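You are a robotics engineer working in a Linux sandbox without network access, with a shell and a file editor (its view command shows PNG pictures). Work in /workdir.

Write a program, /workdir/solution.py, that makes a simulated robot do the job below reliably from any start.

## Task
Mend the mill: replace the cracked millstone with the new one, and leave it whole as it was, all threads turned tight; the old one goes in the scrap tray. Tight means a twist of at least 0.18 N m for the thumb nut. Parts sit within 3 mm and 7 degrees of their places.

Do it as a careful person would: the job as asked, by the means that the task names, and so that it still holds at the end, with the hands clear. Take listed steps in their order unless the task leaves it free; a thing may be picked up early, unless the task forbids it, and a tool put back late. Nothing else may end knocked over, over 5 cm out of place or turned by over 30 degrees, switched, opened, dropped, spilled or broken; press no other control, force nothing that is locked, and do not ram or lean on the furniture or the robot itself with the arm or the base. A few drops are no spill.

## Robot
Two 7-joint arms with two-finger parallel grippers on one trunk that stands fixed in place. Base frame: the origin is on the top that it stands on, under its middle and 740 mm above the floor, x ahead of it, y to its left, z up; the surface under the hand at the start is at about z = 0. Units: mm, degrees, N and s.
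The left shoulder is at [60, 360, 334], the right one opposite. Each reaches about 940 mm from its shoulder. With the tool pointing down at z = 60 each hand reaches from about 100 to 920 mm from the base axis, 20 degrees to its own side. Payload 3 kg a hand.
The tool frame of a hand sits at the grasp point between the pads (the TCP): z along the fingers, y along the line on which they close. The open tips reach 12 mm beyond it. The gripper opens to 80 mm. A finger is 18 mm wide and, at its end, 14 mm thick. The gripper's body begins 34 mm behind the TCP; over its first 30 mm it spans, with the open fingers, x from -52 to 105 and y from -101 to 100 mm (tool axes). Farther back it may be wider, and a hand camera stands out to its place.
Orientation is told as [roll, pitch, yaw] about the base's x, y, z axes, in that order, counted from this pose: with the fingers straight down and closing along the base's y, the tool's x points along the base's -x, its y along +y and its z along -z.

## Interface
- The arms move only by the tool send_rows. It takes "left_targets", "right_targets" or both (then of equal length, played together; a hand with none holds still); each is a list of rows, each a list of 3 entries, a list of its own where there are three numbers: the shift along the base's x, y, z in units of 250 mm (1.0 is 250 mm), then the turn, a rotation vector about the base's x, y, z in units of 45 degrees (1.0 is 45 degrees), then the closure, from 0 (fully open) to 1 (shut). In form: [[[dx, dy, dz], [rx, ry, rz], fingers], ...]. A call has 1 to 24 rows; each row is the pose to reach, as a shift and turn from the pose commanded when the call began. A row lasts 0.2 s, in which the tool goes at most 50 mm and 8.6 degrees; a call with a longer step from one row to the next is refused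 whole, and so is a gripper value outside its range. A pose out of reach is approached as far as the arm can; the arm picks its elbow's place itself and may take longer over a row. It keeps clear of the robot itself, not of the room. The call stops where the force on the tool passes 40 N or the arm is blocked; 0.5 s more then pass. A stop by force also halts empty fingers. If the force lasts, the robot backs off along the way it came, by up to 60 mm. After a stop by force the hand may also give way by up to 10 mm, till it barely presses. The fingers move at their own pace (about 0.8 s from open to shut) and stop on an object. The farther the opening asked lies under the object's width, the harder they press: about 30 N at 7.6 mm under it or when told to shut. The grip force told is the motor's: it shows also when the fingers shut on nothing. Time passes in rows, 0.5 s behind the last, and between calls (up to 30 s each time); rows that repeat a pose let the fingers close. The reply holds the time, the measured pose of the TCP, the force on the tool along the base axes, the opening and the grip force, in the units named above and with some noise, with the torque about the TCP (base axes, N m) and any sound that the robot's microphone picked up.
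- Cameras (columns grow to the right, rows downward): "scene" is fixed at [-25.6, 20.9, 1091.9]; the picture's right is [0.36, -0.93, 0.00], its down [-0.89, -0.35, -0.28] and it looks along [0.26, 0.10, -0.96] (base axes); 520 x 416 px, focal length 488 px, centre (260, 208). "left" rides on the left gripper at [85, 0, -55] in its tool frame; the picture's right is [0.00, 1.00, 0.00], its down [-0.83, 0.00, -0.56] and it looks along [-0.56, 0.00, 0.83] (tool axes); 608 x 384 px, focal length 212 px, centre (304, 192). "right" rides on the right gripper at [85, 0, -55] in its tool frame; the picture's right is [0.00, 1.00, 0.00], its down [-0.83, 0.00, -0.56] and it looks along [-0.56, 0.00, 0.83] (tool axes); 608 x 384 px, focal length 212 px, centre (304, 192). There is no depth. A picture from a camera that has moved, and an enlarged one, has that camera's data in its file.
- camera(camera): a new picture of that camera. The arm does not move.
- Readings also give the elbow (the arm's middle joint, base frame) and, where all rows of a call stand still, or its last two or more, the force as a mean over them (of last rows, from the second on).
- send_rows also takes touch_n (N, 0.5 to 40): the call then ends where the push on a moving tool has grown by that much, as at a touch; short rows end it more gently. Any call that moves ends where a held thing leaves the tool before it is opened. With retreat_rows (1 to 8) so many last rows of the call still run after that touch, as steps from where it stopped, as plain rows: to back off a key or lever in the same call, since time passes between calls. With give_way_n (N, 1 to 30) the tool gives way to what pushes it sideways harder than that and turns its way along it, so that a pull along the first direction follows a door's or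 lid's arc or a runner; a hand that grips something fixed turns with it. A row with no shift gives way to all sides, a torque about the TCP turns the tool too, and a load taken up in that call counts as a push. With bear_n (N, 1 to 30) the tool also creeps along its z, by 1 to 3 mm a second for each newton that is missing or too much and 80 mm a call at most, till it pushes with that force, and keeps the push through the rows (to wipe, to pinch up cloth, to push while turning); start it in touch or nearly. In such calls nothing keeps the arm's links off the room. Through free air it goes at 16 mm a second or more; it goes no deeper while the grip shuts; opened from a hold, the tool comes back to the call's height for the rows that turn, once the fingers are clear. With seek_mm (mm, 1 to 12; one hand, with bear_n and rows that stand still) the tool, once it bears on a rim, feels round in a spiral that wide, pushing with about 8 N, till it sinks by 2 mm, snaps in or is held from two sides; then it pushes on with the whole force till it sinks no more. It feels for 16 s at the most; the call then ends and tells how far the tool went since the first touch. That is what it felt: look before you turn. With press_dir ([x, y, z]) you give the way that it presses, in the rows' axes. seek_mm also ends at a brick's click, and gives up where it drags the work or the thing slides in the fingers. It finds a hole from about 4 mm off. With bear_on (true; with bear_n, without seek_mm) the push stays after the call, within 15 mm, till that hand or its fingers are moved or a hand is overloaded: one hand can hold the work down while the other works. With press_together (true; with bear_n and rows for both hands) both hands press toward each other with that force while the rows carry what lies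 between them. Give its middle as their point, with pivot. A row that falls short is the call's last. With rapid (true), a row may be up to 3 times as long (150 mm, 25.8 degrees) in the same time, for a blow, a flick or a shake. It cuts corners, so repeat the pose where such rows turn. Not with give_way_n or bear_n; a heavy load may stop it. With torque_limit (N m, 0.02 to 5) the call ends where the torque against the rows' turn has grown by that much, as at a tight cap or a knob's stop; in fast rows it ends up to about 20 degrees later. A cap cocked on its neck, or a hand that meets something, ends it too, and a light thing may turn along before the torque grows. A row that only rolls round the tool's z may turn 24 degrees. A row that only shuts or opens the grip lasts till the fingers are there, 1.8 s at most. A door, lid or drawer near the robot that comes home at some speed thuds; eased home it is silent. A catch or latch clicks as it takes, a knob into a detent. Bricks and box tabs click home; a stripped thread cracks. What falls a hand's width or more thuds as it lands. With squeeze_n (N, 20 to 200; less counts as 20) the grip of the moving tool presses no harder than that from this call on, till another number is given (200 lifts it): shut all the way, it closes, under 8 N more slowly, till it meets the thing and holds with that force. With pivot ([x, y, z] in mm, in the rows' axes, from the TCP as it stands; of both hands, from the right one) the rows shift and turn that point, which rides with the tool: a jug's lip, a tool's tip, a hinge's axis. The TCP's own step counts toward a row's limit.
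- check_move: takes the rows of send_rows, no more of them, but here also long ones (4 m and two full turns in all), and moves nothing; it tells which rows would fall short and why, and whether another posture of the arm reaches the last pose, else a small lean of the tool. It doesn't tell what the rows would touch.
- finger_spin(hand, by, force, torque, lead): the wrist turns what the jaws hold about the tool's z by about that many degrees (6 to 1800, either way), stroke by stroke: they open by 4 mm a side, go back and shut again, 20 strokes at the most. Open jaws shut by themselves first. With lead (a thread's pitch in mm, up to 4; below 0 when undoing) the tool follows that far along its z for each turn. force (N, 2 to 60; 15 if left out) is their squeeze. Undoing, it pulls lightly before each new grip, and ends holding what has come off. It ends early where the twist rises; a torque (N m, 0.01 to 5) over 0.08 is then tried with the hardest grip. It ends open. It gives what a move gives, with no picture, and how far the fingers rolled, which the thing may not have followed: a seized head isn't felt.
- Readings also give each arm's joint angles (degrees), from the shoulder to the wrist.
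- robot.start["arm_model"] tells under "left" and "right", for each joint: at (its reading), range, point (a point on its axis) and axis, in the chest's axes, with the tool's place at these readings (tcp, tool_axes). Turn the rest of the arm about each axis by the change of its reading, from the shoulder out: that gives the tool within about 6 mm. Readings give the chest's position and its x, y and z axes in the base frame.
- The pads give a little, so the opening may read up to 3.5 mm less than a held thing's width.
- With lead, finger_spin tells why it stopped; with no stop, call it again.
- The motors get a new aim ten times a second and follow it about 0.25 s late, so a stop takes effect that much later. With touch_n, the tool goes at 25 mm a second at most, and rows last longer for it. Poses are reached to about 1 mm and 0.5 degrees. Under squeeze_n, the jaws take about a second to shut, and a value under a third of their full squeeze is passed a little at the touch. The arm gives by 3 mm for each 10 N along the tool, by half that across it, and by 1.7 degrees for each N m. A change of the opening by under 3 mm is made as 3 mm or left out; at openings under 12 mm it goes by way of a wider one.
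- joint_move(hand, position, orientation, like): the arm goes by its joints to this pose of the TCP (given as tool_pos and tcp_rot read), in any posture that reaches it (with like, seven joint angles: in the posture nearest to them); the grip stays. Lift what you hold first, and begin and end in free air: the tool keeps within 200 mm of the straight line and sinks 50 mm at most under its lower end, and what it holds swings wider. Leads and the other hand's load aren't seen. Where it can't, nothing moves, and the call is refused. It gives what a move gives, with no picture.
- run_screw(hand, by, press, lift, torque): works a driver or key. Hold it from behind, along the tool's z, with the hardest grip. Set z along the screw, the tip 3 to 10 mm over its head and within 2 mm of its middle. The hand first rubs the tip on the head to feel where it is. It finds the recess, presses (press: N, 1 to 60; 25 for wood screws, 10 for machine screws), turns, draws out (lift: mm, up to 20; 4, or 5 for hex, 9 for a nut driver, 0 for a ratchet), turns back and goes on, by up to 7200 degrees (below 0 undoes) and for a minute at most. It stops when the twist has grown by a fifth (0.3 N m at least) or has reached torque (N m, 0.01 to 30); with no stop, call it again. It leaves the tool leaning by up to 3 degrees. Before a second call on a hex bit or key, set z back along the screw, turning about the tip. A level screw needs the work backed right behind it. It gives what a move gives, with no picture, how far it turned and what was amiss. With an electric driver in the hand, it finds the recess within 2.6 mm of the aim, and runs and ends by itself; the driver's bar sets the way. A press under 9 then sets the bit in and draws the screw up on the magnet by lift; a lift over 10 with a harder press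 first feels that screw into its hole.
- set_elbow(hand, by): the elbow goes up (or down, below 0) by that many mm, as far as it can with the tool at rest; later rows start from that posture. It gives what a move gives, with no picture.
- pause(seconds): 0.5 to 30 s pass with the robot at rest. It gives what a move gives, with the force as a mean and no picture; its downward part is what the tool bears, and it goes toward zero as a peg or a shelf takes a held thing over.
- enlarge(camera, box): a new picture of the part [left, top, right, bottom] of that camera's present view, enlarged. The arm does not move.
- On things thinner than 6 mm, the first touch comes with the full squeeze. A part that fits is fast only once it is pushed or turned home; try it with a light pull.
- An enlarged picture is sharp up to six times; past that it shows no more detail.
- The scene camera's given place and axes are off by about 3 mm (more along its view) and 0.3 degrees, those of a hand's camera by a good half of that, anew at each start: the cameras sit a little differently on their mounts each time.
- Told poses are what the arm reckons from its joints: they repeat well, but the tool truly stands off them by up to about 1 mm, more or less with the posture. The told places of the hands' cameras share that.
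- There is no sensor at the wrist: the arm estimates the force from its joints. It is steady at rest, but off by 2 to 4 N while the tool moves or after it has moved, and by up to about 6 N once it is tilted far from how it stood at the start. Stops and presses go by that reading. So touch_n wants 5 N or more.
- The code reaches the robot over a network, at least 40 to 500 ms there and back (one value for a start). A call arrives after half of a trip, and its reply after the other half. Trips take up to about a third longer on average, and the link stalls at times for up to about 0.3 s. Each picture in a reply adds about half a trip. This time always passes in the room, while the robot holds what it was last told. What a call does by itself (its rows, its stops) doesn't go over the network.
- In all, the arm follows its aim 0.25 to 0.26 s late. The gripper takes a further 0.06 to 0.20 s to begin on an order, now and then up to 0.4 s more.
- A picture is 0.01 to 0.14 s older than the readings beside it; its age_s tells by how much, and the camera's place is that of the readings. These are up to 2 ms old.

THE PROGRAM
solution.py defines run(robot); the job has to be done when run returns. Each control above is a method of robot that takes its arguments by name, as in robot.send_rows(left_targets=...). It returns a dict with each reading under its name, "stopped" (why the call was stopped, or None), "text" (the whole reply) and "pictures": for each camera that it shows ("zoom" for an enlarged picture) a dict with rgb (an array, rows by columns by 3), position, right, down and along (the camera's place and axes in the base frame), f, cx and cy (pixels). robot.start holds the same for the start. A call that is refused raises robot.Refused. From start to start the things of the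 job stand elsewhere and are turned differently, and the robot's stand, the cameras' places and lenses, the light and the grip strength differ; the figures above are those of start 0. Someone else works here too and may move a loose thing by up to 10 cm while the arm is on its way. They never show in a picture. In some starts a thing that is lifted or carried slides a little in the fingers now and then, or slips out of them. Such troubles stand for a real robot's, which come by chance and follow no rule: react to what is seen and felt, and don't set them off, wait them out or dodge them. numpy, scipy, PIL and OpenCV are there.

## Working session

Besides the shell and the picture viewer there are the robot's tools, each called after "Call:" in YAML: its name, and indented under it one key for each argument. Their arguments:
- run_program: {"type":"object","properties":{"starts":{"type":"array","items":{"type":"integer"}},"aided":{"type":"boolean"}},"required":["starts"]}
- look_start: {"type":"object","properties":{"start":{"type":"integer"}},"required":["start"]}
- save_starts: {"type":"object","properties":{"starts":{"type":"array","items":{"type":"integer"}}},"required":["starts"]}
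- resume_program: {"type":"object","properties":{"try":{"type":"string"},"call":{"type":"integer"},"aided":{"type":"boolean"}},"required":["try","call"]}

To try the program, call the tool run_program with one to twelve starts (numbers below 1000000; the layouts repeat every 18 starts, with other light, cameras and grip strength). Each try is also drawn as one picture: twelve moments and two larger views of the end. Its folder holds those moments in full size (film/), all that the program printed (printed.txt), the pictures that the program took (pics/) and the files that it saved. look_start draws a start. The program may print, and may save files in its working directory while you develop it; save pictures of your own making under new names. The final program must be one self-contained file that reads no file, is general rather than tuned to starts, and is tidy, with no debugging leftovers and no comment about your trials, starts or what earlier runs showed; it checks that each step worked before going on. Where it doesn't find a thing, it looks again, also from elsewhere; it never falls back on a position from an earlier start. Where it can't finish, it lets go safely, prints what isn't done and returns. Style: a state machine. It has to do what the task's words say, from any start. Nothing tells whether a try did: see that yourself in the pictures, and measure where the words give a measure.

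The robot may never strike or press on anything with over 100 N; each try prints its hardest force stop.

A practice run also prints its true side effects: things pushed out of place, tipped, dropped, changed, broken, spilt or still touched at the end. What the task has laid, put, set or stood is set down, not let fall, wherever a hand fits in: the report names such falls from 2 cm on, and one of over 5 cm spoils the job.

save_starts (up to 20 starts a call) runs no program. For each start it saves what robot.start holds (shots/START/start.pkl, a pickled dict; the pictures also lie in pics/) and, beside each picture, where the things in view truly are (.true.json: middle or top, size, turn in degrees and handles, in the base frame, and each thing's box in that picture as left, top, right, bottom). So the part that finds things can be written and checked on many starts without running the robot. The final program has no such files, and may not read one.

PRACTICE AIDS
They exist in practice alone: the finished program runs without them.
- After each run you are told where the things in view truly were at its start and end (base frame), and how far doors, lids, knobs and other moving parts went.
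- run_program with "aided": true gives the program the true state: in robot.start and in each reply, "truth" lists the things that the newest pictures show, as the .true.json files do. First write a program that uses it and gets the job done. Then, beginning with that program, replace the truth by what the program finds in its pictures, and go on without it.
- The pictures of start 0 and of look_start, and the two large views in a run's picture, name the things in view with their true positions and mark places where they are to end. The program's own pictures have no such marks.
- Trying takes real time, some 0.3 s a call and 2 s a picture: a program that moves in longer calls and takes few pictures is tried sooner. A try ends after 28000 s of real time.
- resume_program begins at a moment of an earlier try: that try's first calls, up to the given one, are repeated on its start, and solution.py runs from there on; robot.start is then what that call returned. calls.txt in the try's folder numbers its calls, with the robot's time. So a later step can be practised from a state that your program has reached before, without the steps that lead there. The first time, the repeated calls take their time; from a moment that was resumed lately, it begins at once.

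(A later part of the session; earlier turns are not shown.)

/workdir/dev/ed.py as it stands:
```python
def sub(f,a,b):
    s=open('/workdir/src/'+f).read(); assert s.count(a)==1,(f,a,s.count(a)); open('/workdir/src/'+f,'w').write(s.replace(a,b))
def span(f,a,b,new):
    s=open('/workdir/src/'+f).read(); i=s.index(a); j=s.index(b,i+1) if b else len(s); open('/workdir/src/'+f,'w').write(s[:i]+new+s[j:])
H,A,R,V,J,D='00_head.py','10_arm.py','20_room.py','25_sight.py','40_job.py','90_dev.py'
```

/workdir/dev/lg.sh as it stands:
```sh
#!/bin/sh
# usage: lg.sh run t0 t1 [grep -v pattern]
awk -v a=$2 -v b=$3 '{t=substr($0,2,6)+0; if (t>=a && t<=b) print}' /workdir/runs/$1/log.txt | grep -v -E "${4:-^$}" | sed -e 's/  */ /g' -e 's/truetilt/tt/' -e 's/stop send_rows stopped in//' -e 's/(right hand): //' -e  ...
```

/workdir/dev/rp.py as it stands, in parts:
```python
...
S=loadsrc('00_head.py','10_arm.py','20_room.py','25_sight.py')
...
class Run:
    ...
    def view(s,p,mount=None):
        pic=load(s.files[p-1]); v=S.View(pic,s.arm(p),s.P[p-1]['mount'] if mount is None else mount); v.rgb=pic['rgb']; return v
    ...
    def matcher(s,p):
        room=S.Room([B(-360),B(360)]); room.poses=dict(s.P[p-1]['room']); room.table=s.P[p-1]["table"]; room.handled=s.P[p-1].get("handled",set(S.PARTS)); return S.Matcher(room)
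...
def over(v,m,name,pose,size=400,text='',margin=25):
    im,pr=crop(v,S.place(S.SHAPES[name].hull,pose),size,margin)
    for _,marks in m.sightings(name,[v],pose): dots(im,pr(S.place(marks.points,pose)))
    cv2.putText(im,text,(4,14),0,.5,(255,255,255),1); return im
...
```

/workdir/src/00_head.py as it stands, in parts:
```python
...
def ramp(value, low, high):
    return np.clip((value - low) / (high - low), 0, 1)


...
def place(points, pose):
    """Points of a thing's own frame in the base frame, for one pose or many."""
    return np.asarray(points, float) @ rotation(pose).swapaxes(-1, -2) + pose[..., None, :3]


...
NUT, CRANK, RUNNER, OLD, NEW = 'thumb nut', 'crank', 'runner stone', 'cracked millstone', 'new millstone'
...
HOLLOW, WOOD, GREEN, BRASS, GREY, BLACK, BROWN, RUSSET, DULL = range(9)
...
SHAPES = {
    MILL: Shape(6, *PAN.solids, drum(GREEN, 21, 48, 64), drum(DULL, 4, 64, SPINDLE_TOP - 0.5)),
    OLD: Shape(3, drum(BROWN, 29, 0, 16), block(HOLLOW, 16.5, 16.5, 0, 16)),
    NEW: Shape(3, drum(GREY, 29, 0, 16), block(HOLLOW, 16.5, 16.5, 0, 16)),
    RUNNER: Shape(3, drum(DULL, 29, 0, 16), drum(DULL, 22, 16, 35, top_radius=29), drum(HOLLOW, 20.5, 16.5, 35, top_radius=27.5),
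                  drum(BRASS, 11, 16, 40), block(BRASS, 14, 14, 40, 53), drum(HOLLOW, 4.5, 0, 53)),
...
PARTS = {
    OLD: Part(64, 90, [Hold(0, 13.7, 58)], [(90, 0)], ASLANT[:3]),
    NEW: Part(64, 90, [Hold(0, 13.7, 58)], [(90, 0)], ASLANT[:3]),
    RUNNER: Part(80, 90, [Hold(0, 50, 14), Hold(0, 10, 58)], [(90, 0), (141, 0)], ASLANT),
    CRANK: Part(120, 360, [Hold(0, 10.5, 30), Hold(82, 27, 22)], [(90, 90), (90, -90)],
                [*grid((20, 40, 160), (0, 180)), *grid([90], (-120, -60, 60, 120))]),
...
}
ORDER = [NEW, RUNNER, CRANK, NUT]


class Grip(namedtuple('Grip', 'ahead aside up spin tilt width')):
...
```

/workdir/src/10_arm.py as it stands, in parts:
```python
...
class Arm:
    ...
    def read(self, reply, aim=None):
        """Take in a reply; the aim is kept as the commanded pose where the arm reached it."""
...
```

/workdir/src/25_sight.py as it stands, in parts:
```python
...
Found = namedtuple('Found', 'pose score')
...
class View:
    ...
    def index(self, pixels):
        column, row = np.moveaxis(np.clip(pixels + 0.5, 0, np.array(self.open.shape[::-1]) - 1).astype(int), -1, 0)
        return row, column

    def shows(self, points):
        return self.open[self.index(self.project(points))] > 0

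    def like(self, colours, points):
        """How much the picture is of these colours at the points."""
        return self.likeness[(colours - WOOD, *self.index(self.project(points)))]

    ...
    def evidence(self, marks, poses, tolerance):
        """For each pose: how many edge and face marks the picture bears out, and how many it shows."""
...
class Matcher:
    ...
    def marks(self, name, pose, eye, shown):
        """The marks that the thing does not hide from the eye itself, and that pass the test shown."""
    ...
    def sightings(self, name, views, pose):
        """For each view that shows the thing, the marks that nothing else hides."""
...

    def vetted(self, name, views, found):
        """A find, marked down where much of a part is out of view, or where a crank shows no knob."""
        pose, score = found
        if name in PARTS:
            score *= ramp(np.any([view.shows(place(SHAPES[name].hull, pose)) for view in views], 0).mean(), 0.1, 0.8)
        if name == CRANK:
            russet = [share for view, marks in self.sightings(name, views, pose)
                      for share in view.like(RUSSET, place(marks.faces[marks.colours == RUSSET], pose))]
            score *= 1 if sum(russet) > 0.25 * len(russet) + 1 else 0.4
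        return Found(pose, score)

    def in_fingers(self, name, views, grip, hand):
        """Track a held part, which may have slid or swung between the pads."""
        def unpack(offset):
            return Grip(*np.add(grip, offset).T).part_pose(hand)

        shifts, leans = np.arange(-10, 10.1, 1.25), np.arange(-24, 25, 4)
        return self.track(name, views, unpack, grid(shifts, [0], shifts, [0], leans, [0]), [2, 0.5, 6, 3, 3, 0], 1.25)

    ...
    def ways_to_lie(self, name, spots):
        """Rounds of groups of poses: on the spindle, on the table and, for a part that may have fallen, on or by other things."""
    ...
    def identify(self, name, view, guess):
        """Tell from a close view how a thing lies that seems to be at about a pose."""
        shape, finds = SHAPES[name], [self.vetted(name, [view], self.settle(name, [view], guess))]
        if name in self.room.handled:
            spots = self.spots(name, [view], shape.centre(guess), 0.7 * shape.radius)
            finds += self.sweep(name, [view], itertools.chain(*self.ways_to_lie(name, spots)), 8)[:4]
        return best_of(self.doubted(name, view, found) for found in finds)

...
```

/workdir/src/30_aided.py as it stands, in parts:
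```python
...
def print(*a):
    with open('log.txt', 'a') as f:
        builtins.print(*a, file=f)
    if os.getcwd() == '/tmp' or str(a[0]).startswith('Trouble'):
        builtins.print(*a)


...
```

```bash
cd /workdir; PYTHONPATH=dev python - <<'E'
from ed import *
s=open('src/25_sight.py').read()
a=s.index("    def vetted"); b=s.index("    def in_fingers")
s=s[:a]+'''    def vetted(self, name, views, found):
        """A find, marked down where much of a part is out of view, or where its telltale colour is lacking."""
        pose, score = found
        if name in PARTS:
            score *= ramp(np.any([view.shows(place(SHAPES[name].hull, pose)) for view in views], 0).mean(), 0.1, 0.8)
        if name in TELLTALES:
            colour = TELLTALES[name]
            shares = [share for view, marks in self.sightings(name, views, pose)
                      for share in view.like(colour, place(marks.faces[marks.colours == colour], pose))]
            score *= 1 if sum(shares) > 0.15 * len(shares) + 1 else 0.4
        return Found(pose, score)

'''+s[b:]
s=s.replace("itertools.chain(*self.ways_to_lie(name, spots)), 8)[:4]","itertools.chain(*self.ways_to_lie(name, spots)), 20, 25)[:4]")
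open('src/25_sight.py','w').write(s)
sub(H,"ORDER = [NEW, RUNNER, CRANK, NUT]\n","ORDER = [NEW, RUNNER, CRANK, NUT]\nTELLTALES = {CRANK: RUSSET, NUT: BRASS}\n")
E
cd dev; (timeout 560 python t_survey.py > /tmp/h1.txt 2>&1 &) ; cat t_survey.py; timeout 400 python t_hunt.py 025_start44:10:42 025_start64:10:33 025_start61:10:70; cat /tmp/h1.txt
```

```text
from rp import *
for d in sys.argv[1:]:
    r=Run(d); m=r.matcher(3); room=m.room; room.poses={}; room.table=None; room.handled=set()
    pic=load(r.files[0]); v0=S.View(pic,types.SimpleNamespace(pose=S.at((330,520),520),turned=np.eye(3),width=80,held=None,grip=None),np.zeros(6))
    views=[v0,r.view(2),r.view(3)]; T=r.truth(len(r.P)); T0=r.truth(4); out=[]
    room.poses={k:v for k,v in r.P[3]['room'].items() if k!=S.LEAFLET}; room.table=r.P[3]['table']
    t=time.time(); f=m.sweep(S.LEAFLET,views,m.lying(S.LEAFLET,m.spots(S.LEAFLET,views),[(0,0)]),8); room.poses[S.LEAFLET]=f[0].pose
    out.append(f"leaf {f[0].score:.2f} d{(f[0].pose-r.P[3]['room'][S.LEAFLET])[:2]} {time.time()-t:.0f}s")
    for n in (S.TRAY,S.NEW):
        f=m.sweep(n,views,m.lying(n,m.spots(n,views),[(0,0)])); room.poses[n]=f[0].pose
        out.append(f"{n[:5]} {[round(float(x.score),2) for x in f[:3]]} {(f[0].pose-T0[n])[:3]}")
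    print(d,*out,flush=True)
start44 11 thumb  WHOLE vis 1 tt90  | *0.38 *0.35 0.08 | 0.10 0.10 0.09 7s
    12 old 0.12 new 0.45 err 0 tilt 82/90 2s
    13 old 0.12 new 0.48 err 1 tilt 82/90 2s
    14 old 0.14 new 0.48 err 1 tilt 83/90 2s
    15 old 0.15 new 0.45 err 1 tilt 82/90 2s
    16 old 0.13 new 0.47 err 1 tilt 83/90 2s
    17 old 0.15 new 0.47 err 0 tilt 83/90 2s
start44 21 thumb  WHOLE vis 0 tt90 0.06 | 0.11 0.10 0.09 | 0.09 0.05 0.05 7s
start44 25 thumb  WHOLE vis 1 tt90  | *0.36 *0.24 0.09 | 0.09 0.09 0.06 6s
    26 old 0.14 new 0.43 err 2 tilt 94/90 2s
    27 old 0.14 new 0.43 err 1 tilt 94/90 2s
    28 old 0.15 new 0.41 err 1 tilt 95/90 2s
    29 old 0.18 new 0.41 err 1 tilt 94/90 2s
    30 old 0.17 new 0.43 err 1 tilt 94/90 2s
    31 old 0.19 new 0.43 err 1 tilt 94/90 2s
start44 33 thumb  WHOLE vis 0 tt90  | 0.21 0.09 0.07 | 0.08 0.08 0.04 5s
start44 40 thumb  WHOLE vis 0 tt90  | 0.08 0.08 0.08 | 0.07 0.04 0.03 5s
start44 41 thumb  WHOLE vis 0 tt90  | 0.14 0.10 0.08 | 0.10 0.08 0.08 5s
start64 11 thumb  WHOLE vis 1 tt90 0.00 | *0.31 *0.16 0.08 | 0.10 0.05 0.05 6s
    12 old 0.12 new 0.25 err 9 tilt 98/90 3s
    13 old 0.19 new 0.27 err 3 tilt 78/90 3s
    14 old 0.15 new 0.28 err 2 tilt 78/90 3s
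    15 old 0.12 new 0.27 err 1 tilt 78/90 3s
    16 old 0.15 new 0.29 err 2 tilt 78/90 3s
    17 old 0.18 new 0.28 err 5 tilt 81/90 3s
    18 old 0.15 new 0.26 err 1 tilt 78/90 3s
start64 19 thumb  WHOLE vis 1 tt90 0.05 | *0.27 0.10 0.09 | 0.08 0.07 0.04 8s
    26 old 0.29 new 0.28 err 4 tilt 75/90 2s
start64 29 thumb  WHOLE vis 0 tt90  | 0.08 0.07 0.07 | 0.05 0.05 0.05 3s
start64 30 thumb  WHOLE vis 0 tt90  | 0.08 0.08 0.07 | 0.09 0.05 0.05 6s
start64 33 thumb  WHOLE vis 0 tt90  | 0.09 0.08 0.07 | 0.10 0.09 0.09 5s
start61 11 thumb  WHOLE vis 1 tt95  | *0.44 *0.44 *0.35 | 0.11 0.11 0.10 7s
    12 old 0.22 new 0.30 err 1 tilt 96/95 2s
    13 old 0.24 new 0.31 err 1 tilt 95/95 2s
    15 old 0.26 new 0.30 err 2 tilt 61/95 2s
    16 old 0.29 new 0.30 err 1 tilt 96/95 2s
    17 old 0.25 new 0.31 err 1 tilt 96/95 2s
start61 19 thumb  WHOLE vis 0 tt95 0.05 | 0.09 0.08 0.07 | 0.09 0.08 0.05 9s
start61 28 thumb  WHOLE vis 1 tt95  | *0.37 *0.36 0.08 | 0.10 0.10 0.08 5s
    29 old 0.15 new 0.39 err 1 tilt 93/95 2s
    30 old 0.14 new 0.39 err 3 tilt 93/95 2s
    31 old 0.17 new 0.43 err 3 tilt 93/95 2s
start61 36 thumb  WHOLE vis 1 tt95  | *0.52 *0.49 *0.47 | 0.06 0.05 0.05 4s
    37 old 0.24 new 0.50 err 8 tilt 97/95 2s
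    38 old 0.11 new 0.52 err 8 tilt 97/95 2s
    39 old 0.54 new 0.55 err 10 tilt 97/95 2s
    43 old 0.51 new 0.50 err 2 tilt 0/0 3s
start61 46 runner WHOLE vis 1 tt90 0.03 | *0.48 0.21 *0.21 | 0.38 0.32 0.31 7s
    47 old 0.52 new 0.52 err 2 tilt 90/90 3s
start61 50 cracke WHOLE vis 1 tt180 0.16 | *0.50 0.22 0.21 | 0.35 0.33 0.31 3s
    54 old 0.60 new 0.61 err 1 tilt 0/180 2s
    55 old 0.60 new 0.60 err 1 tilt 0/180 2s
    59 old 0.66 new 0.68 err 1 tilt 1/180 2s
    65 old 0.64 new 0.66 err 2 tilt 10/0 2s
    66 old 0.52 new 0.52 err 2 tilt 90/90 3s
    69 old 0.15 new 0.58 err 1 tilt 91/90 3s
start61 70 runner WHOLE vis 1 tt90  | *0.53 0.39 0.39 | 0.25 0.23 0.21 5s
```

```bash
cd /workdir/dev; timeout 500 python t_survey.py 024_start27 024_start44 024_start51 024_start57 025_start67; cd ..; ./build.sh 00_head.py 10_arm.py 20_room.py 25_sight.py 40_job.py 90_dev.py
```

```text
024_start27 leaf 0.57 d[-0. -0.] 3s scrap [0.64, 0.25, 0.23] [ 0.2 -0.1 -0. ] new m [0.52, 0.1, 0.08] [-1.5 -2.1  0. ]
024_start44 leaf 0.63 d[ 0. -0.] 3s scrap [0.67, 0.3, 0.22] [ 1.9  0.9 -0. ] new m [0.29, 0.18, 0.15] [0.8 0.4 0. ]
024_start51 leaf 0.59 d[-0.3 -0. ] 3s scrap [0.59, 0.33, 0.27] [-0.1 -1.8 -0. ] new m [0.36, 0.16, 0.14] [ 1.4 -2.7  0. ]
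024_start57 leaf 0.55 d[-0.  0.] 3s scrap [0.63, 0.21, 0.2] [ 3.  -2.6  0. ] new m [0.59, 0.15, 0.14] [-0.2 -0.1 -0. ]
Traceback (most recent call last):
  File "/workdir/dev/t_survey.py", line 8, in <module>
    out.append(f"leaf {f[0].score:.2f} d{(f[0].pose-r.P[3]['room'][S.LEAFLET])[:2]} {time.time()-t:.0f}s")
                                                    ~~~~~~~~~~~~~~^^^^^^^^^^^
KeyError: 'leaflet'
```

Call:
run_program:
  starts: [44,62,80,67,83,87,75,82,72,74,77,79]
  aided: true

```text
start 44: the program ran to its end; ended at 452 s after 258 calls; force stops 0; side effects: none; picture: runs/026_start44/film.png
truly, at the start (base frame, mm): new millstone middle [158.0, 193.0, 8.0], turned 56.0 degrees; runner stone middle [260.0, 200.0, 107.0], turned -90.0 degrees; mill crank middle [260.0, 161.0, 142.0], turned -90.0 degrees; thumb nut middle [260.0, 200.0, 145.0], turned -90.0 degrees; cracked millstone middle [260.0, 200.0, 72.0], turned -90.0 degrees; scrap tray top [353.0, -88.0, 4.0], turned -77.0 degrees; leaflet middle [471.0, 583.0, 133.0], turned -95.0 degrees; scrap tray middle [353.0, -88.0, 15.0], turned -77.0 degrees; poppy seed mill middle [248.0, 200.0, 75.0], turned -90.0 degrees
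truly, at the end (base frame, mm): new millstone middle [260.0, 200.0, 72.0], turned -1.0 degrees; runner stone middle [260.0, 200.0, 106.0], turned -90.0 degrees; mill crank middle [260.0, 161.0, 142.0], turned -90.0 degrees; thumb nut middle [260.0, 200.0, 145.0], turned -137.0 degrees; cracked millstone middle [353.0, -89.0, 12.0], turned -86.0 degrees; scrap tray top [353.0, -88.0, 4.0], turned -77.0 degrees; scrap tray middle [353.0, -88.0, 15.0], turned -77.0 degrees; poppy seed mill middle [248.0, 200.0, 75.0], turned -90.0 degrees
done True t=452 pics 56 gap 361 []

start 62: the program ran to its end; ended at 423 s after 251 calls; force stops 0; side effects: none; picture: runs/026_start62/film.png
truly, at the start (base frame, mm): new millstone middle [158.0, 193.0, 8.0], turned 56.0 degrees; runner stone middle [260.0, 200.0, 107.0], turned -90.0 degrees; mill crank middle [260.0, 161.0, 142.0], turned -90.0 degrees; thumb nut middle [260.0, 200.0, 145.0], turned -90.0 degrees; cracked millstone middle [260.0, 200.0, 72.0], turned -90.0 degrees; scrap tray top [353.0, -88.0, 4.0], turned -77.0 degrees; leaflet middle [471.0, 583.0, 133.0], turned -95.0 degrees; scrap tray middle [353.0, -88.0, 15.0], turned -77.0 degrees
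truly, at the end (base frame, mm): new millstone middle [260.0, 200.0, 72.0], turned -1.0 degrees; runner stone middle [260.0, 200.0, 106.0], turned -90.0 degrees; mill crank middle [260.0, 161.0, 142.0], turned -91.0 degrees; thumb nut middle [260.0, 200.0, 145.0], turned -128.0 degrees; cracked millstone middle [352.0, -91.0, 12.0], turned -86.0 degrees; scrap tray top [353.0, -88.0, 4.0], turned -77.0 degrees; scrap tray middle [353.0, -88.0, 15.0], turned -77.0 degrees
done True t=422 pics 48 gap 388 []

start 80: the program ran to its end; ended at 426 s after 246 calls; force stops 0; side effects: none; picture: runs/026_start80/film.png
truly, at the start (base frame, mm): new millstone middle [158.0, 193.0, 8.0], turned 56.0 degrees; runner stone middle [260.0, 200.0, 107.0], turned -90.0 degrees; mill crank middle [260.0, 161.0, 142.0], turned -90.0 degrees; thumb nut middle [260.0, 200.0, 145.0], turned -90.0 degrees; cracked millstone middle [260.0, 200.0, 72.0], turned -90.0 degrees; scrap tray top [353.0, -88.0, 4.0], turned -77.0 degrees; leaflet middle [471.0, 583.0, 133.0], turned -95.0 degrees
truly, at the end (base frame, mm): new millstone middle [260.0, 200.0, 72.0], turned -1.0 degrees; runner stone middle [260.0, 200.0, 106.0], turned -90.0 degrees; mill crank middle [259.0, 161.0, 142.0], turned -91.0 degrees; thumb nut middle [260.0, 200.0, 145.0], turned -138.0 degrees; cracked millstone middle [352.0, -89.0, 12.0], turned -86.0 degrees; scrap tray top [353.0, -88.0, 4.0], turned -77.0 degrees; scrap tray middle [353.0, -88.0, 15.0], turned -77.0 degrees; poppy seed mill middle [248.0, 200.0, 75.0], turned -90.0 degrees
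done True t=426 pics 49 gap 381 []

start 67: the program ran to its end; ended at 450 s after 233 calls; force stops 0; side effects: none; picture: runs/026_start67/film.png
truly, at the start (base frame, mm): new millstone middle [279.0, 191.0, 8.0], turned -56.0 degrees; runner stone middle [255.0, 28.0, 107.0], turned -135.0 degrees; mill crank middle [227.0, 1.0, 142.0], turned -135.0 degrees; thumb nut middle [255.0, 28.0, 145.0], turned -135.0 degrees; cracked millstone middle [255.0, 28.0, 72.0], turned -135.0 degrees; scrap tray top [101.0, -99.0, 4.0], turned -107.0 degrees; leaflet middle [596.0, 25.0, 133.0], turned -149.0 degrees
truly, at the end (base frame, mm): new millstone middle [255.0, 28.0, 72.0], turned -47.0 degrees; runner stone middle [254.0, 29.0, 106.0], turned -135.0 degrees; mill crank middle [226.0, 1.0, 142.0], turned -136.0 degrees; thumb nut middle [254.0, 28.0, 145.0], turned -114.0 degrees; cracked millstone middle [100.0, -102.0, 12.0], turned 70.0 degrees; scrap tray top [101.0, -99.0, 4.0], turned -107.0 degrees; scrap tray middle [101.0, -99.0, 15.0], turned -107.0 degrees; poppy seed mill middle [246.0, 37.0, 75.0], turned -136.0 degrees
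done True t=448 pics 46 gap 268 []

start 83: the program ran to its end; ended at 431 s after 252 calls; force stops 0; side effects: none; picture: runs/026_start83/film.png
truly, at the start (base frame, mm): new millstone middle [184.0, 103.0, 8.0], turned -18.0 degrees; runner stone middle [219.0, -7.0, 107.0], turned -135.0 degrees; mill crank middle [192.0, -35.0, 142.0], turned -135.0 degrees; thumb nut middle [219.0, -7.0, 145.0], turned -135.0 degrees; cracked millstone middle [219.0, -7.0, 72.0], turned -135.0 degrees; leaflet middle [605.0, 151.0, 133.0], turned -136.0 degrees; scrap tray middle [118.0, -210.0, 15.0], turned -108.0 degrees
truly, at the end (base frame, mm): new millstone middle [219.0, -7.0, 72.0], turned -46.0 degrees; runner stone middle [219.0, -7.0, 106.0], turned -135.0 degrees; mill crank middle [192.0, -35.0, 142.0], turned -135.0 degrees; thumb nut middle [219.0, -7.0, 145.0], turned -64.0 degrees; cracked millstone middle [123.0, -190.0, 12.0], turned -103.0 degrees; scrap tray top [118.0, -209.0, 4.0], turned -108.0 degrees; scrap tray middle [118.0, -209.0, 15.0], turned -108.0 degrees; poppy seed mill middle [211.0, 2.0, 75.0], turned -135.0 degrees
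done True t=431 pics 46 gap 172 []

start 87: the program ran to its end; ended at 1168 s after 685 calls; force stops 0; side effects: none; picture: runs/026_start87/film.png
truly, at the start (base frame, mm): new millstone middle [218.0, 188.0, 8.0], turned -91.0 degrees; runner stone middle [310.0, 150.0, 107.0], turned -90.0 degrees; mill crank middle [310.0, 111.0, 142.0], turned -90.0 degrees; thumb nut middle [310.0, 150.0, 145.0], turned -90.0 degrees; cracked millstone middle [310.0, 150.0, 72.0], turned -90.0 degrees; leaflet middle [440.0, 484.0, 133.0], turned -105.0 degrees
truly, at the end (base frame, mm): new millstone middle [218.0, 188.0, 8.0], turned -91.0 degrees; runner stone middle [456.0, -102.0, 27.0], turned -86.0 degrees; mill crank middle [489.0, 44.0, 22.0], turned -58.0 degrees; thumb nut middle [396.0, 3.0, 11.0], turned 179.0 degrees; cracked millstone middle [197.0, -98.0, 12.0], turned -69.0 degrees; scrap tray top [194.0, -96.0, 4.0], turned -127.0 degrees; poppy seed mill middle [298.0, 150.0, 75.0], turned -90.0 degrees; scrap tray middle [194.0, -96.0, 15.0], turned -127.0 degrees; leaflet middle [440.0, 484.0, 133.0], turned -105.0 degrees
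Not done: the new millstone is not on the mill; the runner stone is not on the mill; the crank is not on the mill; the thumb nut is not on the mill; the nut is not tight.  Last trouble: None.
done False t=1168 pics 395 gap 431 []

start 75: the program ran to its end; ended at 495 s after 296 calls; force stops 0; side effects: none; picture: runs/026_start75/film.png
truly, at the start (base frame, mm): new millstone middle [436.0, 79.0, 8.0], turned -119.0 degrees; runner stone middle [325.0, 99.0, 107.0], turned -135.0 degrees; mill crank middle [298.0, 71.0, 142.0], turned -135.0 degrees; thumb nut middle [325.0, 99.0, 145.0], turned -135.0 degrees; cracked millstone middle [325.0, 99.0, 72.0], turned -135.0 degrees; scrap tray top [251.0, -70.0, 4.0], turned -147.0 degrees; leaflet middle [672.0, 251.0, 133.0], turned -122.0 degrees; poppy seed mill middle [317.0, 108.0, 75.0], turned -135.0 degrees
truly, at the end (base frame, mm): new millstone middle [325.0, 99.0, 72.0], turned -135.0 degrees; runner stone middle [325.0, 99.0, 106.0], turned -135.0 degrees; mill crank middle [298.0, 71.0, 142.0], turned -136.0 degrees; thumb nut middle [325.0, 99.0, 145.0], turned 159.0 degrees; cracked millstone middle [254.0, -79.0, 12.0], turned -102.0 degrees; scrap tray top [251.0, -70.0, 4.0], turned -147.0 degrees; scrap tray middle [251.0, -70.0, 15.0], turned -147.0 degrees; poppy seed mill middle [317.0, 108.0, 75.0], turned -135.0 degrees
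done True t=495 pics 62 gap 158 []

start 82: the program ran to its end; ended at 421 s after 243 calls; force stops 0; side effects: none; picture: runs/026_start82/film.png
truly, at the start (base frame, mm): new millstone middle [453.0, 109.0, 8.0], turned 54.0 degrees; runner stone middle [325.0, 99.0, 107.0], turned -135.0 degrees; mill crank middle [298.0, 71.0, 142.0], turned -135.0 degrees; thumb nut middle [325.0, 99.0, 145.0], turned -135.0 degrees; cracked millstone middle [325.0, 99.0, 72.0], turned -135.0 degrees; scrap tray top [164.0, -135.0, 4.0], turned -173.0 degrees; poppy seed mill middle [317.0, 108.0, 75.0], turned -135.0 degrees; leaflet middle [726.0, 86.0, 133.0], turned -139.0 degrees
truly, at the end (base frame, mm): new millstone middle [325.0, 99.0, 72.0], turned 44.0 degrees; runner stone middle [326.0, 99.0, 106.0], turned -135.0 degrees; mill crank middle [299.0, 71.0, 142.0], turned -135.0 degrees; thumb nut middle [325.0, 99.0, 145.0], turned -129.0 degrees; cracked millstone middle [162.0, -142.0, 12.0], turned -127.0 degrees; scrap tray top [164.0, -135.0, 4.0], turned -173.0 degrees; scrap tray middle [164.0, -135.0, 15.0], turned -173.0 degrees; poppy seed mill middle [317.0, 108.0, 75.0], turned -135.0 degrees
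done True t=420 pics 49 gap 241 []

start 72: the program ran to its end; ended at 420 s after 234 calls; force stops 0; side effects: none; picture: runs/026_start72/film.png
truly, at the start (base frame, mm): new millstone middle [283.0, 387.0, 8.0], turned 24.0 degrees; runner stone middle [360.0, 100.0, 107.0], turned -90.0 degrees; mill crank middle [360.0, 61.0, 142.0], turned -90.0 degrees; thumb nut middle [360.0, 100.0, 145.0], turned -90.0 degrees; cracked millstone middle [360.0, 100.0, 72.0], turned -90.0 degrees; scrap tray top [243.0, -90.0, 4.0], turned -70.0 degrees; leaflet middle [599.0, 467.0, 133.0], turned -86.0 degrees; poppy seed mill middle [348.0, 100.0, 75.0], turned -90.0 degrees
truly, at the end (base frame, mm): new millstone middle [360.0, 100.0, 72.0], turned -1.0 degrees; runner stone middle [359.0, 100.0, 106.0], turned -90.0 degrees; mill crank middle [359.0, 61.0, 142.0], turned -91.0 degrees; thumb nut middle [360.0, 100.0, 145.0], turned -136.0 degrees; cracked millstone middle [242.0, -91.0, 12.0], turned -55.0 degrees; scrap tray top [243.0, -90.0, 4.0], turned -70.0 degrees; scrap tray middle [243.0, -90.0, 15.0], turned -70.0 degrees; poppy seed mill middle [348.0, 100.0, 75.0], turned -90.0 degrees
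done True t=420 pics 48 gap 494 []

start 74: the program ran to its end; ended at 416 s after 235 calls; force stops 0; side effects: none; picture: runs/026_start74/film.png
truly, at the start (base frame, mm): new millstone middle [349.0, 362.0, 8.0], turned -109.0 degrees; runner stone middle [310.0, 150.0, 107.0], turned -90.0 degrees; mill crank middle [310.0, 111.0, 142.0], turned -90.0 degrees; thumb nut middle [310.0, 150.0, 145.0], turned -90.0 degrees; cracked millstone middle [310.0, 150.0, 72.0], turned -90.0 degrees; scrap tray top [156.0, -96.0, 4.0], turned -104.0 degrees; leaflet middle [576.0, 378.0, 133.0], turned -79.0 degrees; poppy seed mill middle [298.0, 150.0, 75.0], turned -90.0 degrees
truly, at the end (base frame, mm): new millstone middle [310.0, 150.0, 72.0], turned -91.0 degrees; runner stone middle [310.0, 150.0, 106.0], turned -90.0 degrees; mill crank middle [309.0, 111.0, 142.0], turned -91.0 degrees; thumb nut middle [310.0, 150.0, 145.0], turned -127.0 degrees; cracked millstone middle [153.0, -95.0, 12.0], turned 166.0 degrees; scrap tray top [156.0, -96.0, 4.0], turned -104.0 degrees; scrap tray middle [156.0, -96.0, 15.0], turned -104.0 degrees
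done True t=416 pics 46 gap 464 []

start 77: the program ran to its end; ended at 444 s after 241 calls; force stops 0; side effects: none; picture: runs/026_start77/film.png
truly, at the start (base frame, mm): new millstone middle [291.0, 219.0, 8.0], turned -81.0 degrees; runner stone middle [360.0, 0.0, 107.0], turned -90.0 degrees; mill crank middle [360.0, -39.0, 142.0], turned -90.0 degrees; thumb nut middle [360.0, 0.0, 145.0], turned -90.0 degrees; cracked millstone middle [360.0, 0.0, 72.0], turned -90.0 degrees; scrap tray top [374.0, -234.0, 4.0], turned -72.0 degrees; leaflet middle [570.0, 282.0, 133.0], turned -93.0 degrees; scrap tray middle [374.0, -234.0, 15.0], turned -72.0 degrees
truly, at the end (base frame, mm): new millstone middle [359.0, 0.0, 72.0], turned -91.0 degrees; runner stone middle [359.0, 0.0, 106.0], turned -91.0 degrees; mill crank middle [358.0, -39.0, 142.0], turned -92.0 degrees; thumb nut middle [360.0, 0.0, 145.0], turned -82.0 degrees; cracked millstone middle [372.0, -239.0, 12.0], turned -122.0 degrees; scrap tray top [374.0, -234.0, 4.0], turned -72.0 degrees; scrap tray middle [374.0, -234.0, 15.0], turned -72.0 degrees; poppy seed mill middle [347.0, 0.0, 75.0], turned -90.0 degrees
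done True t=443 pics 49 gap 474 []

start 79: the program ran to its end; ended at 428 s after 244 calls; force stops 0; side effects: none; picture: runs/026_start79/film.png
truly, at the start (base frame, mm): new millstone middle [381.0, 185.0, 8.0], turned -22.0 degrees; runner stone middle [310.0, 50.0, 107.0], turned -90.0 degrees; mill crank middle [310.0, 11.0, 142.0], turned -90.0 degrees; thumb nut middle [310.0, 50.0, 145.0], turned -90.0 degrees; cracked millstone middle [310.0, 50.0, 72.0], turned -90.0 degrees; scrap tray top [268.0, -128.0, 4.0], turned -116.0 degrees; leaflet middle [574.0, 290.0, 133.0], turned -93.0 degrees; poppy seed mill middle [298.0, 50.0, 75.0], turned -90.0 degrees; scrap tray middle [268.0, -128.0, 15.0], turned -116.0 degrees
truly, at the end (base frame, mm): new millstone middle [310.0, 50.0, 72.0], turned -1.0 degrees; runner stone middle [310.0, 50.0, 106.0], turned -90.0 degrees; mill crank middle [310.0, 11.0, 142.0], turned -91.0 degrees; thumb nut middle [310.0, 50.0, 145.0], turned -105.0 degrees; cracked millstone middle [268.0, -130.0, 12.0], turned 176.0 degrees; scrap tray top [268.0, -128.0, 4.0], turned -116.0 degrees; scrap tray middle [268.0, -128.0, 15.0], turned -116.0 degrees; poppy seed mill middle [298.0, 50.0, 75.0], turned -90.0 degrees
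done True t=428 pics 47 gap 460 []
```

```bash
cd /workdir/dev; grep -n "APPROACH new" ../runs/026_start87/log.txt | head -2; t=$(grep "APPROACH new" ../runs/026_start87/log.txt | head -1 | cut -c2-7); ./lg.sh 026_start87 $t 2000 | head -32; echo; for s in 44 62 80; do grep -E "SLIDE|APPROACH new|TROUBLE" ../runs/026_start$s/log.txt; done; grep "new mill" ../runs/026_start87/log.txt | head -4
```

```text
96:[ 262.0 c139 p 36] APPROACH new millstone fitting
104:[ 285.6 c144 p 38] APPROACH new millstone fitting
[ 262.0 c133 p 30] check cracked 0.40 [197.4 -97.5 1 292.4 0 -1.5] ERR [ 0.4 0.5 -3 ] yaw -0.1 tt 0
[ 262.0 c134 p 31] sweep cracked [] [] []
[ 262.0 c134 p 31] sweep cracked [0.24, 0.1, 0.1, 0.07, 0.05, -0.01] [290 1.7 27.7 331.1 90.6 2.1] ERR [93 99.7 23.7] yaw 42.2 tt 0
[ 262.0 c135 p 32] sweep cracked [0.24, 0.23, 0.23, 0.21, 0.21, 0.17, 0.12, 0.09, 0.09, 0.08, 0.05, 0.05, 0.04, 0.04, 0.04, 0.04, 0.03, 0.02, 0.02, 0.01] [303 -7.1 28.2 1
[ 262.0 c135 p 32] identify cracked 0.25 [288.2 -0.7 27.5 330.6 91.2 4.2] ERR [91.2 97.3 23.5] yaw 43.8 tt 0
[ 262.0 c135 p 32] sweep cracked [0.33, 0.24, 0.24, 0.2, 0.1, 0.08] [199.8 -97.5 5.8 211.7 10.5 -14.1] ERR [2.8 0.5 1.8] yaw -3.4 tt 0
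[ 262.0 c136 p 33] sweep cracked [0.38, 0.37, 0.37, 0.35, 0.34, 0.33, 0.27, 0.22, 0.22, 0.2, 0.14, 0.12, 0.11, 0.1, 0.1, 0.07, 0.06, 0.06, 0.05, 0.04] [198.2 -98.6 3.1 13
[ 262.0 c136 p 33] identify cracked 0.41 [197.9 -97.2 1.2 213.6 2.7 -14.1] ERR [ 0.9 0.8 -2.8] yaw -1.5 tt 0
[ 262.0 c137 p 34] sweep cracked [0.2, 0.1, 0.1, 0.1, 0.09, 0.09, 0.09, 0.08, 0.08, 0.08, 0.08, 0.06, 0.06, 0.05, 0.04, 0.04, 0.03, 0.03, 0.02, 0.01] [152.2 -85.6 22 139.
[ 262.0 c137 p 34] identify cracked 0.02 [152.2 -85.6 22 139.5 58.3 42.2] ERR [-44.8 12.4 18 ] yaw -19.3 tt 0
[ 262.0 c138 p 35] sweep cracked [0.27, 0.26, 0.26, 0.26, 0.05, 0.05, 0.04, 0.04, 0.04, 0.03, 0.03, 0.03, 0.03, 0.03, 0.03, 0.02, 0.02, 0.01, 0.01, 0.01] [171.6 1.3 20.3 
[ 262.0 c138 p 35] identify cracked 0.27 [171.6 1.3 20.3 112.3 47.1 11.9] ERR [-25.4 99.3 16.3] yaw 13.3 tt 0
[ 262.0 c138 p 35] hunt cracked 0.41 [197.9 -97.2 1.2 213.6 2.7 -14.1] ERR [ 0.9 0.8 -2.8] yaw -1.5 tt 0
[ 262.0 c139 p 36] check cracked 0.42 [197.4 -97.5 1.1 292.4 0 -1.5] ERR [ 0.4 0.5 -2.9] yaw -0.1 tt 0
[ 262.0 c139 p 36] APPROACH new fitting
[ 262.0 c139 p 36] travel of 16 (7,) None
[ 262.0 c139 p 36] travel of 96 (7,) None
[ 262.0 c139 p 36] travel of 176 (7,) None
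[ 262.0 c139 p 36] SLIDE new fitting
[ 285.6 c142 p 36] travel of 576 () cost 267 [110.9 110.1 29 276.7] NoneType
[ 285.6 c143 p 37] check new 0.45 [217.6 188.4 0 0] ERR [-0.4 0.4 0 ] yaw 1.0 tt 0
[ 285.6 c144 p 38] check new 0.45 [217.6 188.4 0 0 0 0.5] ERR [-0.4 0.4 0 ] yaw 1.5 tt 0
[ 285.6 c144 p 38] APPROACH new fitting
[ 285.6 c144 p 38] travel of 17 (7,) None
[ 285.6 c144 p 38] travel of 102 (7,) None
[ 285.6 c144 p 38] travel of 176 (7,) None
[ 285.6 c144 p 38] SLIDE new fitting
[ 294.9 c146 p 38] travel of 576 () cost 234 [118 104.9 29 137.8] NoneType
[ 294.9 c147 p 39] check new 0.21 [218.3 188.2 0 0 0 -1.4] ERR [ 0.3 0.2 0 ] yaw -0.4 tt 0
[ 294.9 c148 p 40] sweep new [0.12, 0.05, 0.04, 0.01] [296.6 153 94.6 111.6 29.9 16.4] ERR [ 78.6 -35 94.6] yaw 39.1 tt 0
[ 294.9 c148 p 40] sweep new [0.18, 0.11, 0.09, 0.06, 0.06, 0.05] [218.5 188 0 0 0 -3.3] ERR [0.5] yaw -2.3 tt 0
[ 294.9 c149 p 41] identify new 0.20 [218.2 188.1 0 0 0 -1.3] ERR [ 0.2 0.1 0 ] yaw -0.3 tt 0

[ 190.4 c120 p 22] APPROACH new millstone fitting
[ 190.4 c123 p 22] SLIDE new millstone fitting
[ 210.3 c136 p 26] APPROACH new millstone fitting
[ 190.1 c123 p 21] APPROACH new millstone fitting
[ 190.1 c126 p 21] SLIDE new millstone fitting
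[ 209.9 c139 p 25] APPROACH new millstone fitting
[ 185.9 c118 p 22] APPROACH new millstone fitting
[ 185.9 c118 p 22] SLIDE new millstone fitting
[ 205.0 c131 p 26] APPROACH new millstone fitting
[  14.2 c 10 p  4]    sweep new millstone [] [] [] 0.0s
[  14.2 c 10 p  4]    sweep new millstone [0.33, 0.31, 0.13, 0.09, 0.07, -0.05] [218.  188.4   0.   -0.   -0.   -8.2] ERR [0.  0.4 0. ] yaw -7.2 truetilt 0 1.2s
[  14.2 c 11 p  5]    identify new millstone 0.39 [225.2 187.3  -0.   -0.   -0.   -1.2] ERR [ 7.2 -0.7 -0. ] yaw -0.2 truetilt 0 0.2s
[  14.2 c 12 p  6]    identify new millstone 0.39 [225.1 187.3  -0.   -0.   -0.   -0.2] ERR [ 7.1 -0.7 -0. ] yaw 0.8 truetilt 0 0.2s
```

```bash
cd /workdir/dev; cat > /tmp/v.py <<'E'
import sys; sys.path.insert(0,'/workdir/dev')
from rp import *
import re
n=S.NEW; ims=[]; r=Run('026_start87')
for p,pose in ((5,[225.2,187.3,0,0,0,-1.2]),(37,[217.6,188.4,0,0,0,0]),(39,[218.3,188.2,0,0,0,-1.4])):
    m=r.matcher(p); v=r.view(p); pose=np.array(pose)
    s=m.sightings(n,[v],pose); print(s[0][0].evidence(s[0][1],pose[None],.5)[:,0])
    ims.append(over(v,m,n,pose,400,f'{p}',60))
im=np.hstack(ims); w=np.ascontiguousarray(r.view(40).rgb[...,::-1]); w=cv2.copyMakeBorder(w,0,0,0,1200-608,0)
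cv2.imwrite('/workdir/m.png',np.vstack([im,w]))
E
time python /tmp/v.py;  ./lg.sh 026_start87 294 330 | grep -v sweep | head -40 | tail -32
```

```text
[60.3 87.  17.4 48. ]
[ 96.1 126.   27.2  53. ]
[31.  80.   8.7 25. ]
[ 294.9 c147 p 39] check new 0.21 [218.3 188.2 0 0 0 -1.4] ERR [ 0.3 0.2 0 ] yaw -0.4 tt 0
[ 294.9 c149 p 41] identify new 0.20 [218.2 188.1 0 0 0 -1.3] ERR [ 0.2 0.1 0 ] yaw -0.3 tt 0
[ 294.9 c149 p 41] hunt new 0.20 [218.2 188.1 0 0 0 -1.3] ERR [ 0.2 0.1 0 ] yaw -0.3 tt 0
[ 294.9 c150 p 42] check new 0.20 [218.3 188 0 0 0 -2.4] ERR [ 0.3] yaw -1.4 tt 0
[ 294.9 c152 p 44] identify new 0.17 [218.3 188.2 0 0 0 -2 ] ERR [ 0.3 0.2 0 ] yaw -1.0 tt 0
[ 294.9 c152 p 44] hunt new 0.17 [218.3 188.2 0 0 0 -2 ] ERR [ 0.3 0.2 0 ] yaw -1.0 tt 0
[ 294.9 c152 p 44] SEARCH new fitting
[ 305.2 c154 p 44] travel of 221 () cost 2 [188.8 160.7 250 224 34 0 ] NoneType
[ 305.2 c156 p 46] identify new 0.51 [217.3 188.5 0 0 0 0.8] ERR [-0.7 0.5 0 ] yaw 1.8 tt 0
[ 305.2 c156 p 46] hunt new 0.51 [217.3 188.5 0 0 0 0.8] ERR [-0.7 0.5 0 ] yaw 1.8 tt 0
[ 305.2 c156 p 46] APPROACH new fitting
[ 305.2 c156 p 46] travel of 18 (7,) None
[ 305.2 c156 p 46] travel of 108 (7,) None
[ 305.2 c156 p 46] travel of 192 (7,) None
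[ 305.2 c156 p 46] SLIDE new fitting
[ 314.6 c158 p 46] travel of 576 () cost 227 [117.7 105 29 137.8] NoneType
[ 314.6 c159 p 47] check new 0.20 [218.4 188.4 0 0 0 -2.4] ERR [ 0.4 0.4 0 ] yaw -1.4 tt 0
[ 314.6 c161 p 49] identify new 0.21 [218.3 188.4 0 0 0 -1.3] ERR [ 0.3 0.4 0 ] yaw -0.3 tt 0
[ 314.6 c161 p 49] hunt new 0.21 [218.3 188.4 0 0 0 -1.3] ERR [ 0.3 0.4 0 ] yaw -0.3 tt 0
[ 314.6 c162 p 50] check new 0.21 [218.2 188.4 0 0 0 -1 ] ERR [ 0.2 0.4 0 ] yaw -0.0 tt 0
[ 314.6 c164 p 52] identify new 0.20 [218.2 188.3 0 0 0 -2.7] ERR [ 0.2 0.3 0 ] yaw -1.7 tt 0
[ 314.6 c165 p 53] identify new 0.09 [360.3 243.5 0 0 0 41 ] ERR [142.3 55.5 0 ] yaw 42.0 tt 0
[ 314.6 c165 p 53] hunt new 0.20 [218.2 188.3 0 0 0 -2.7] ERR [ 0.2 0.3 0 ] yaw -1.7 tt 0
[ 314.6 c165 p 53] SEARCH new fitting
[ 325.8 c167 p 53] travel of 221 () cost 2 [188.5 160.8 250 224 34 0 ] NoneType
[ 325.8 c169 p 55] identify new 0.52 [217 188.5 0 0 0 0.3] ERR [-1 0.5 0 ] yaw 1.3 tt 0
[ 325.8 c169 p 55] hunt new 0.52 [217 188.5 0 0 0 0.3] ERR [-1 0.5 0 ] yaw 1.3 tt 0
[ 325.8 c169 p 55] APPROACH new fitting
[ 325.8 c169 p 55] travel of 18 (7,) None
[ 325.8 c169 p 55] travel of 108 (7,) None
[ 325.8 c169 p 55] travel of 192 (7,) None
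[ 325.8 c169 p 55] SLIDE new fitting
real	0m0.649s
user	0m0.694s
sys	0m0.081s
```

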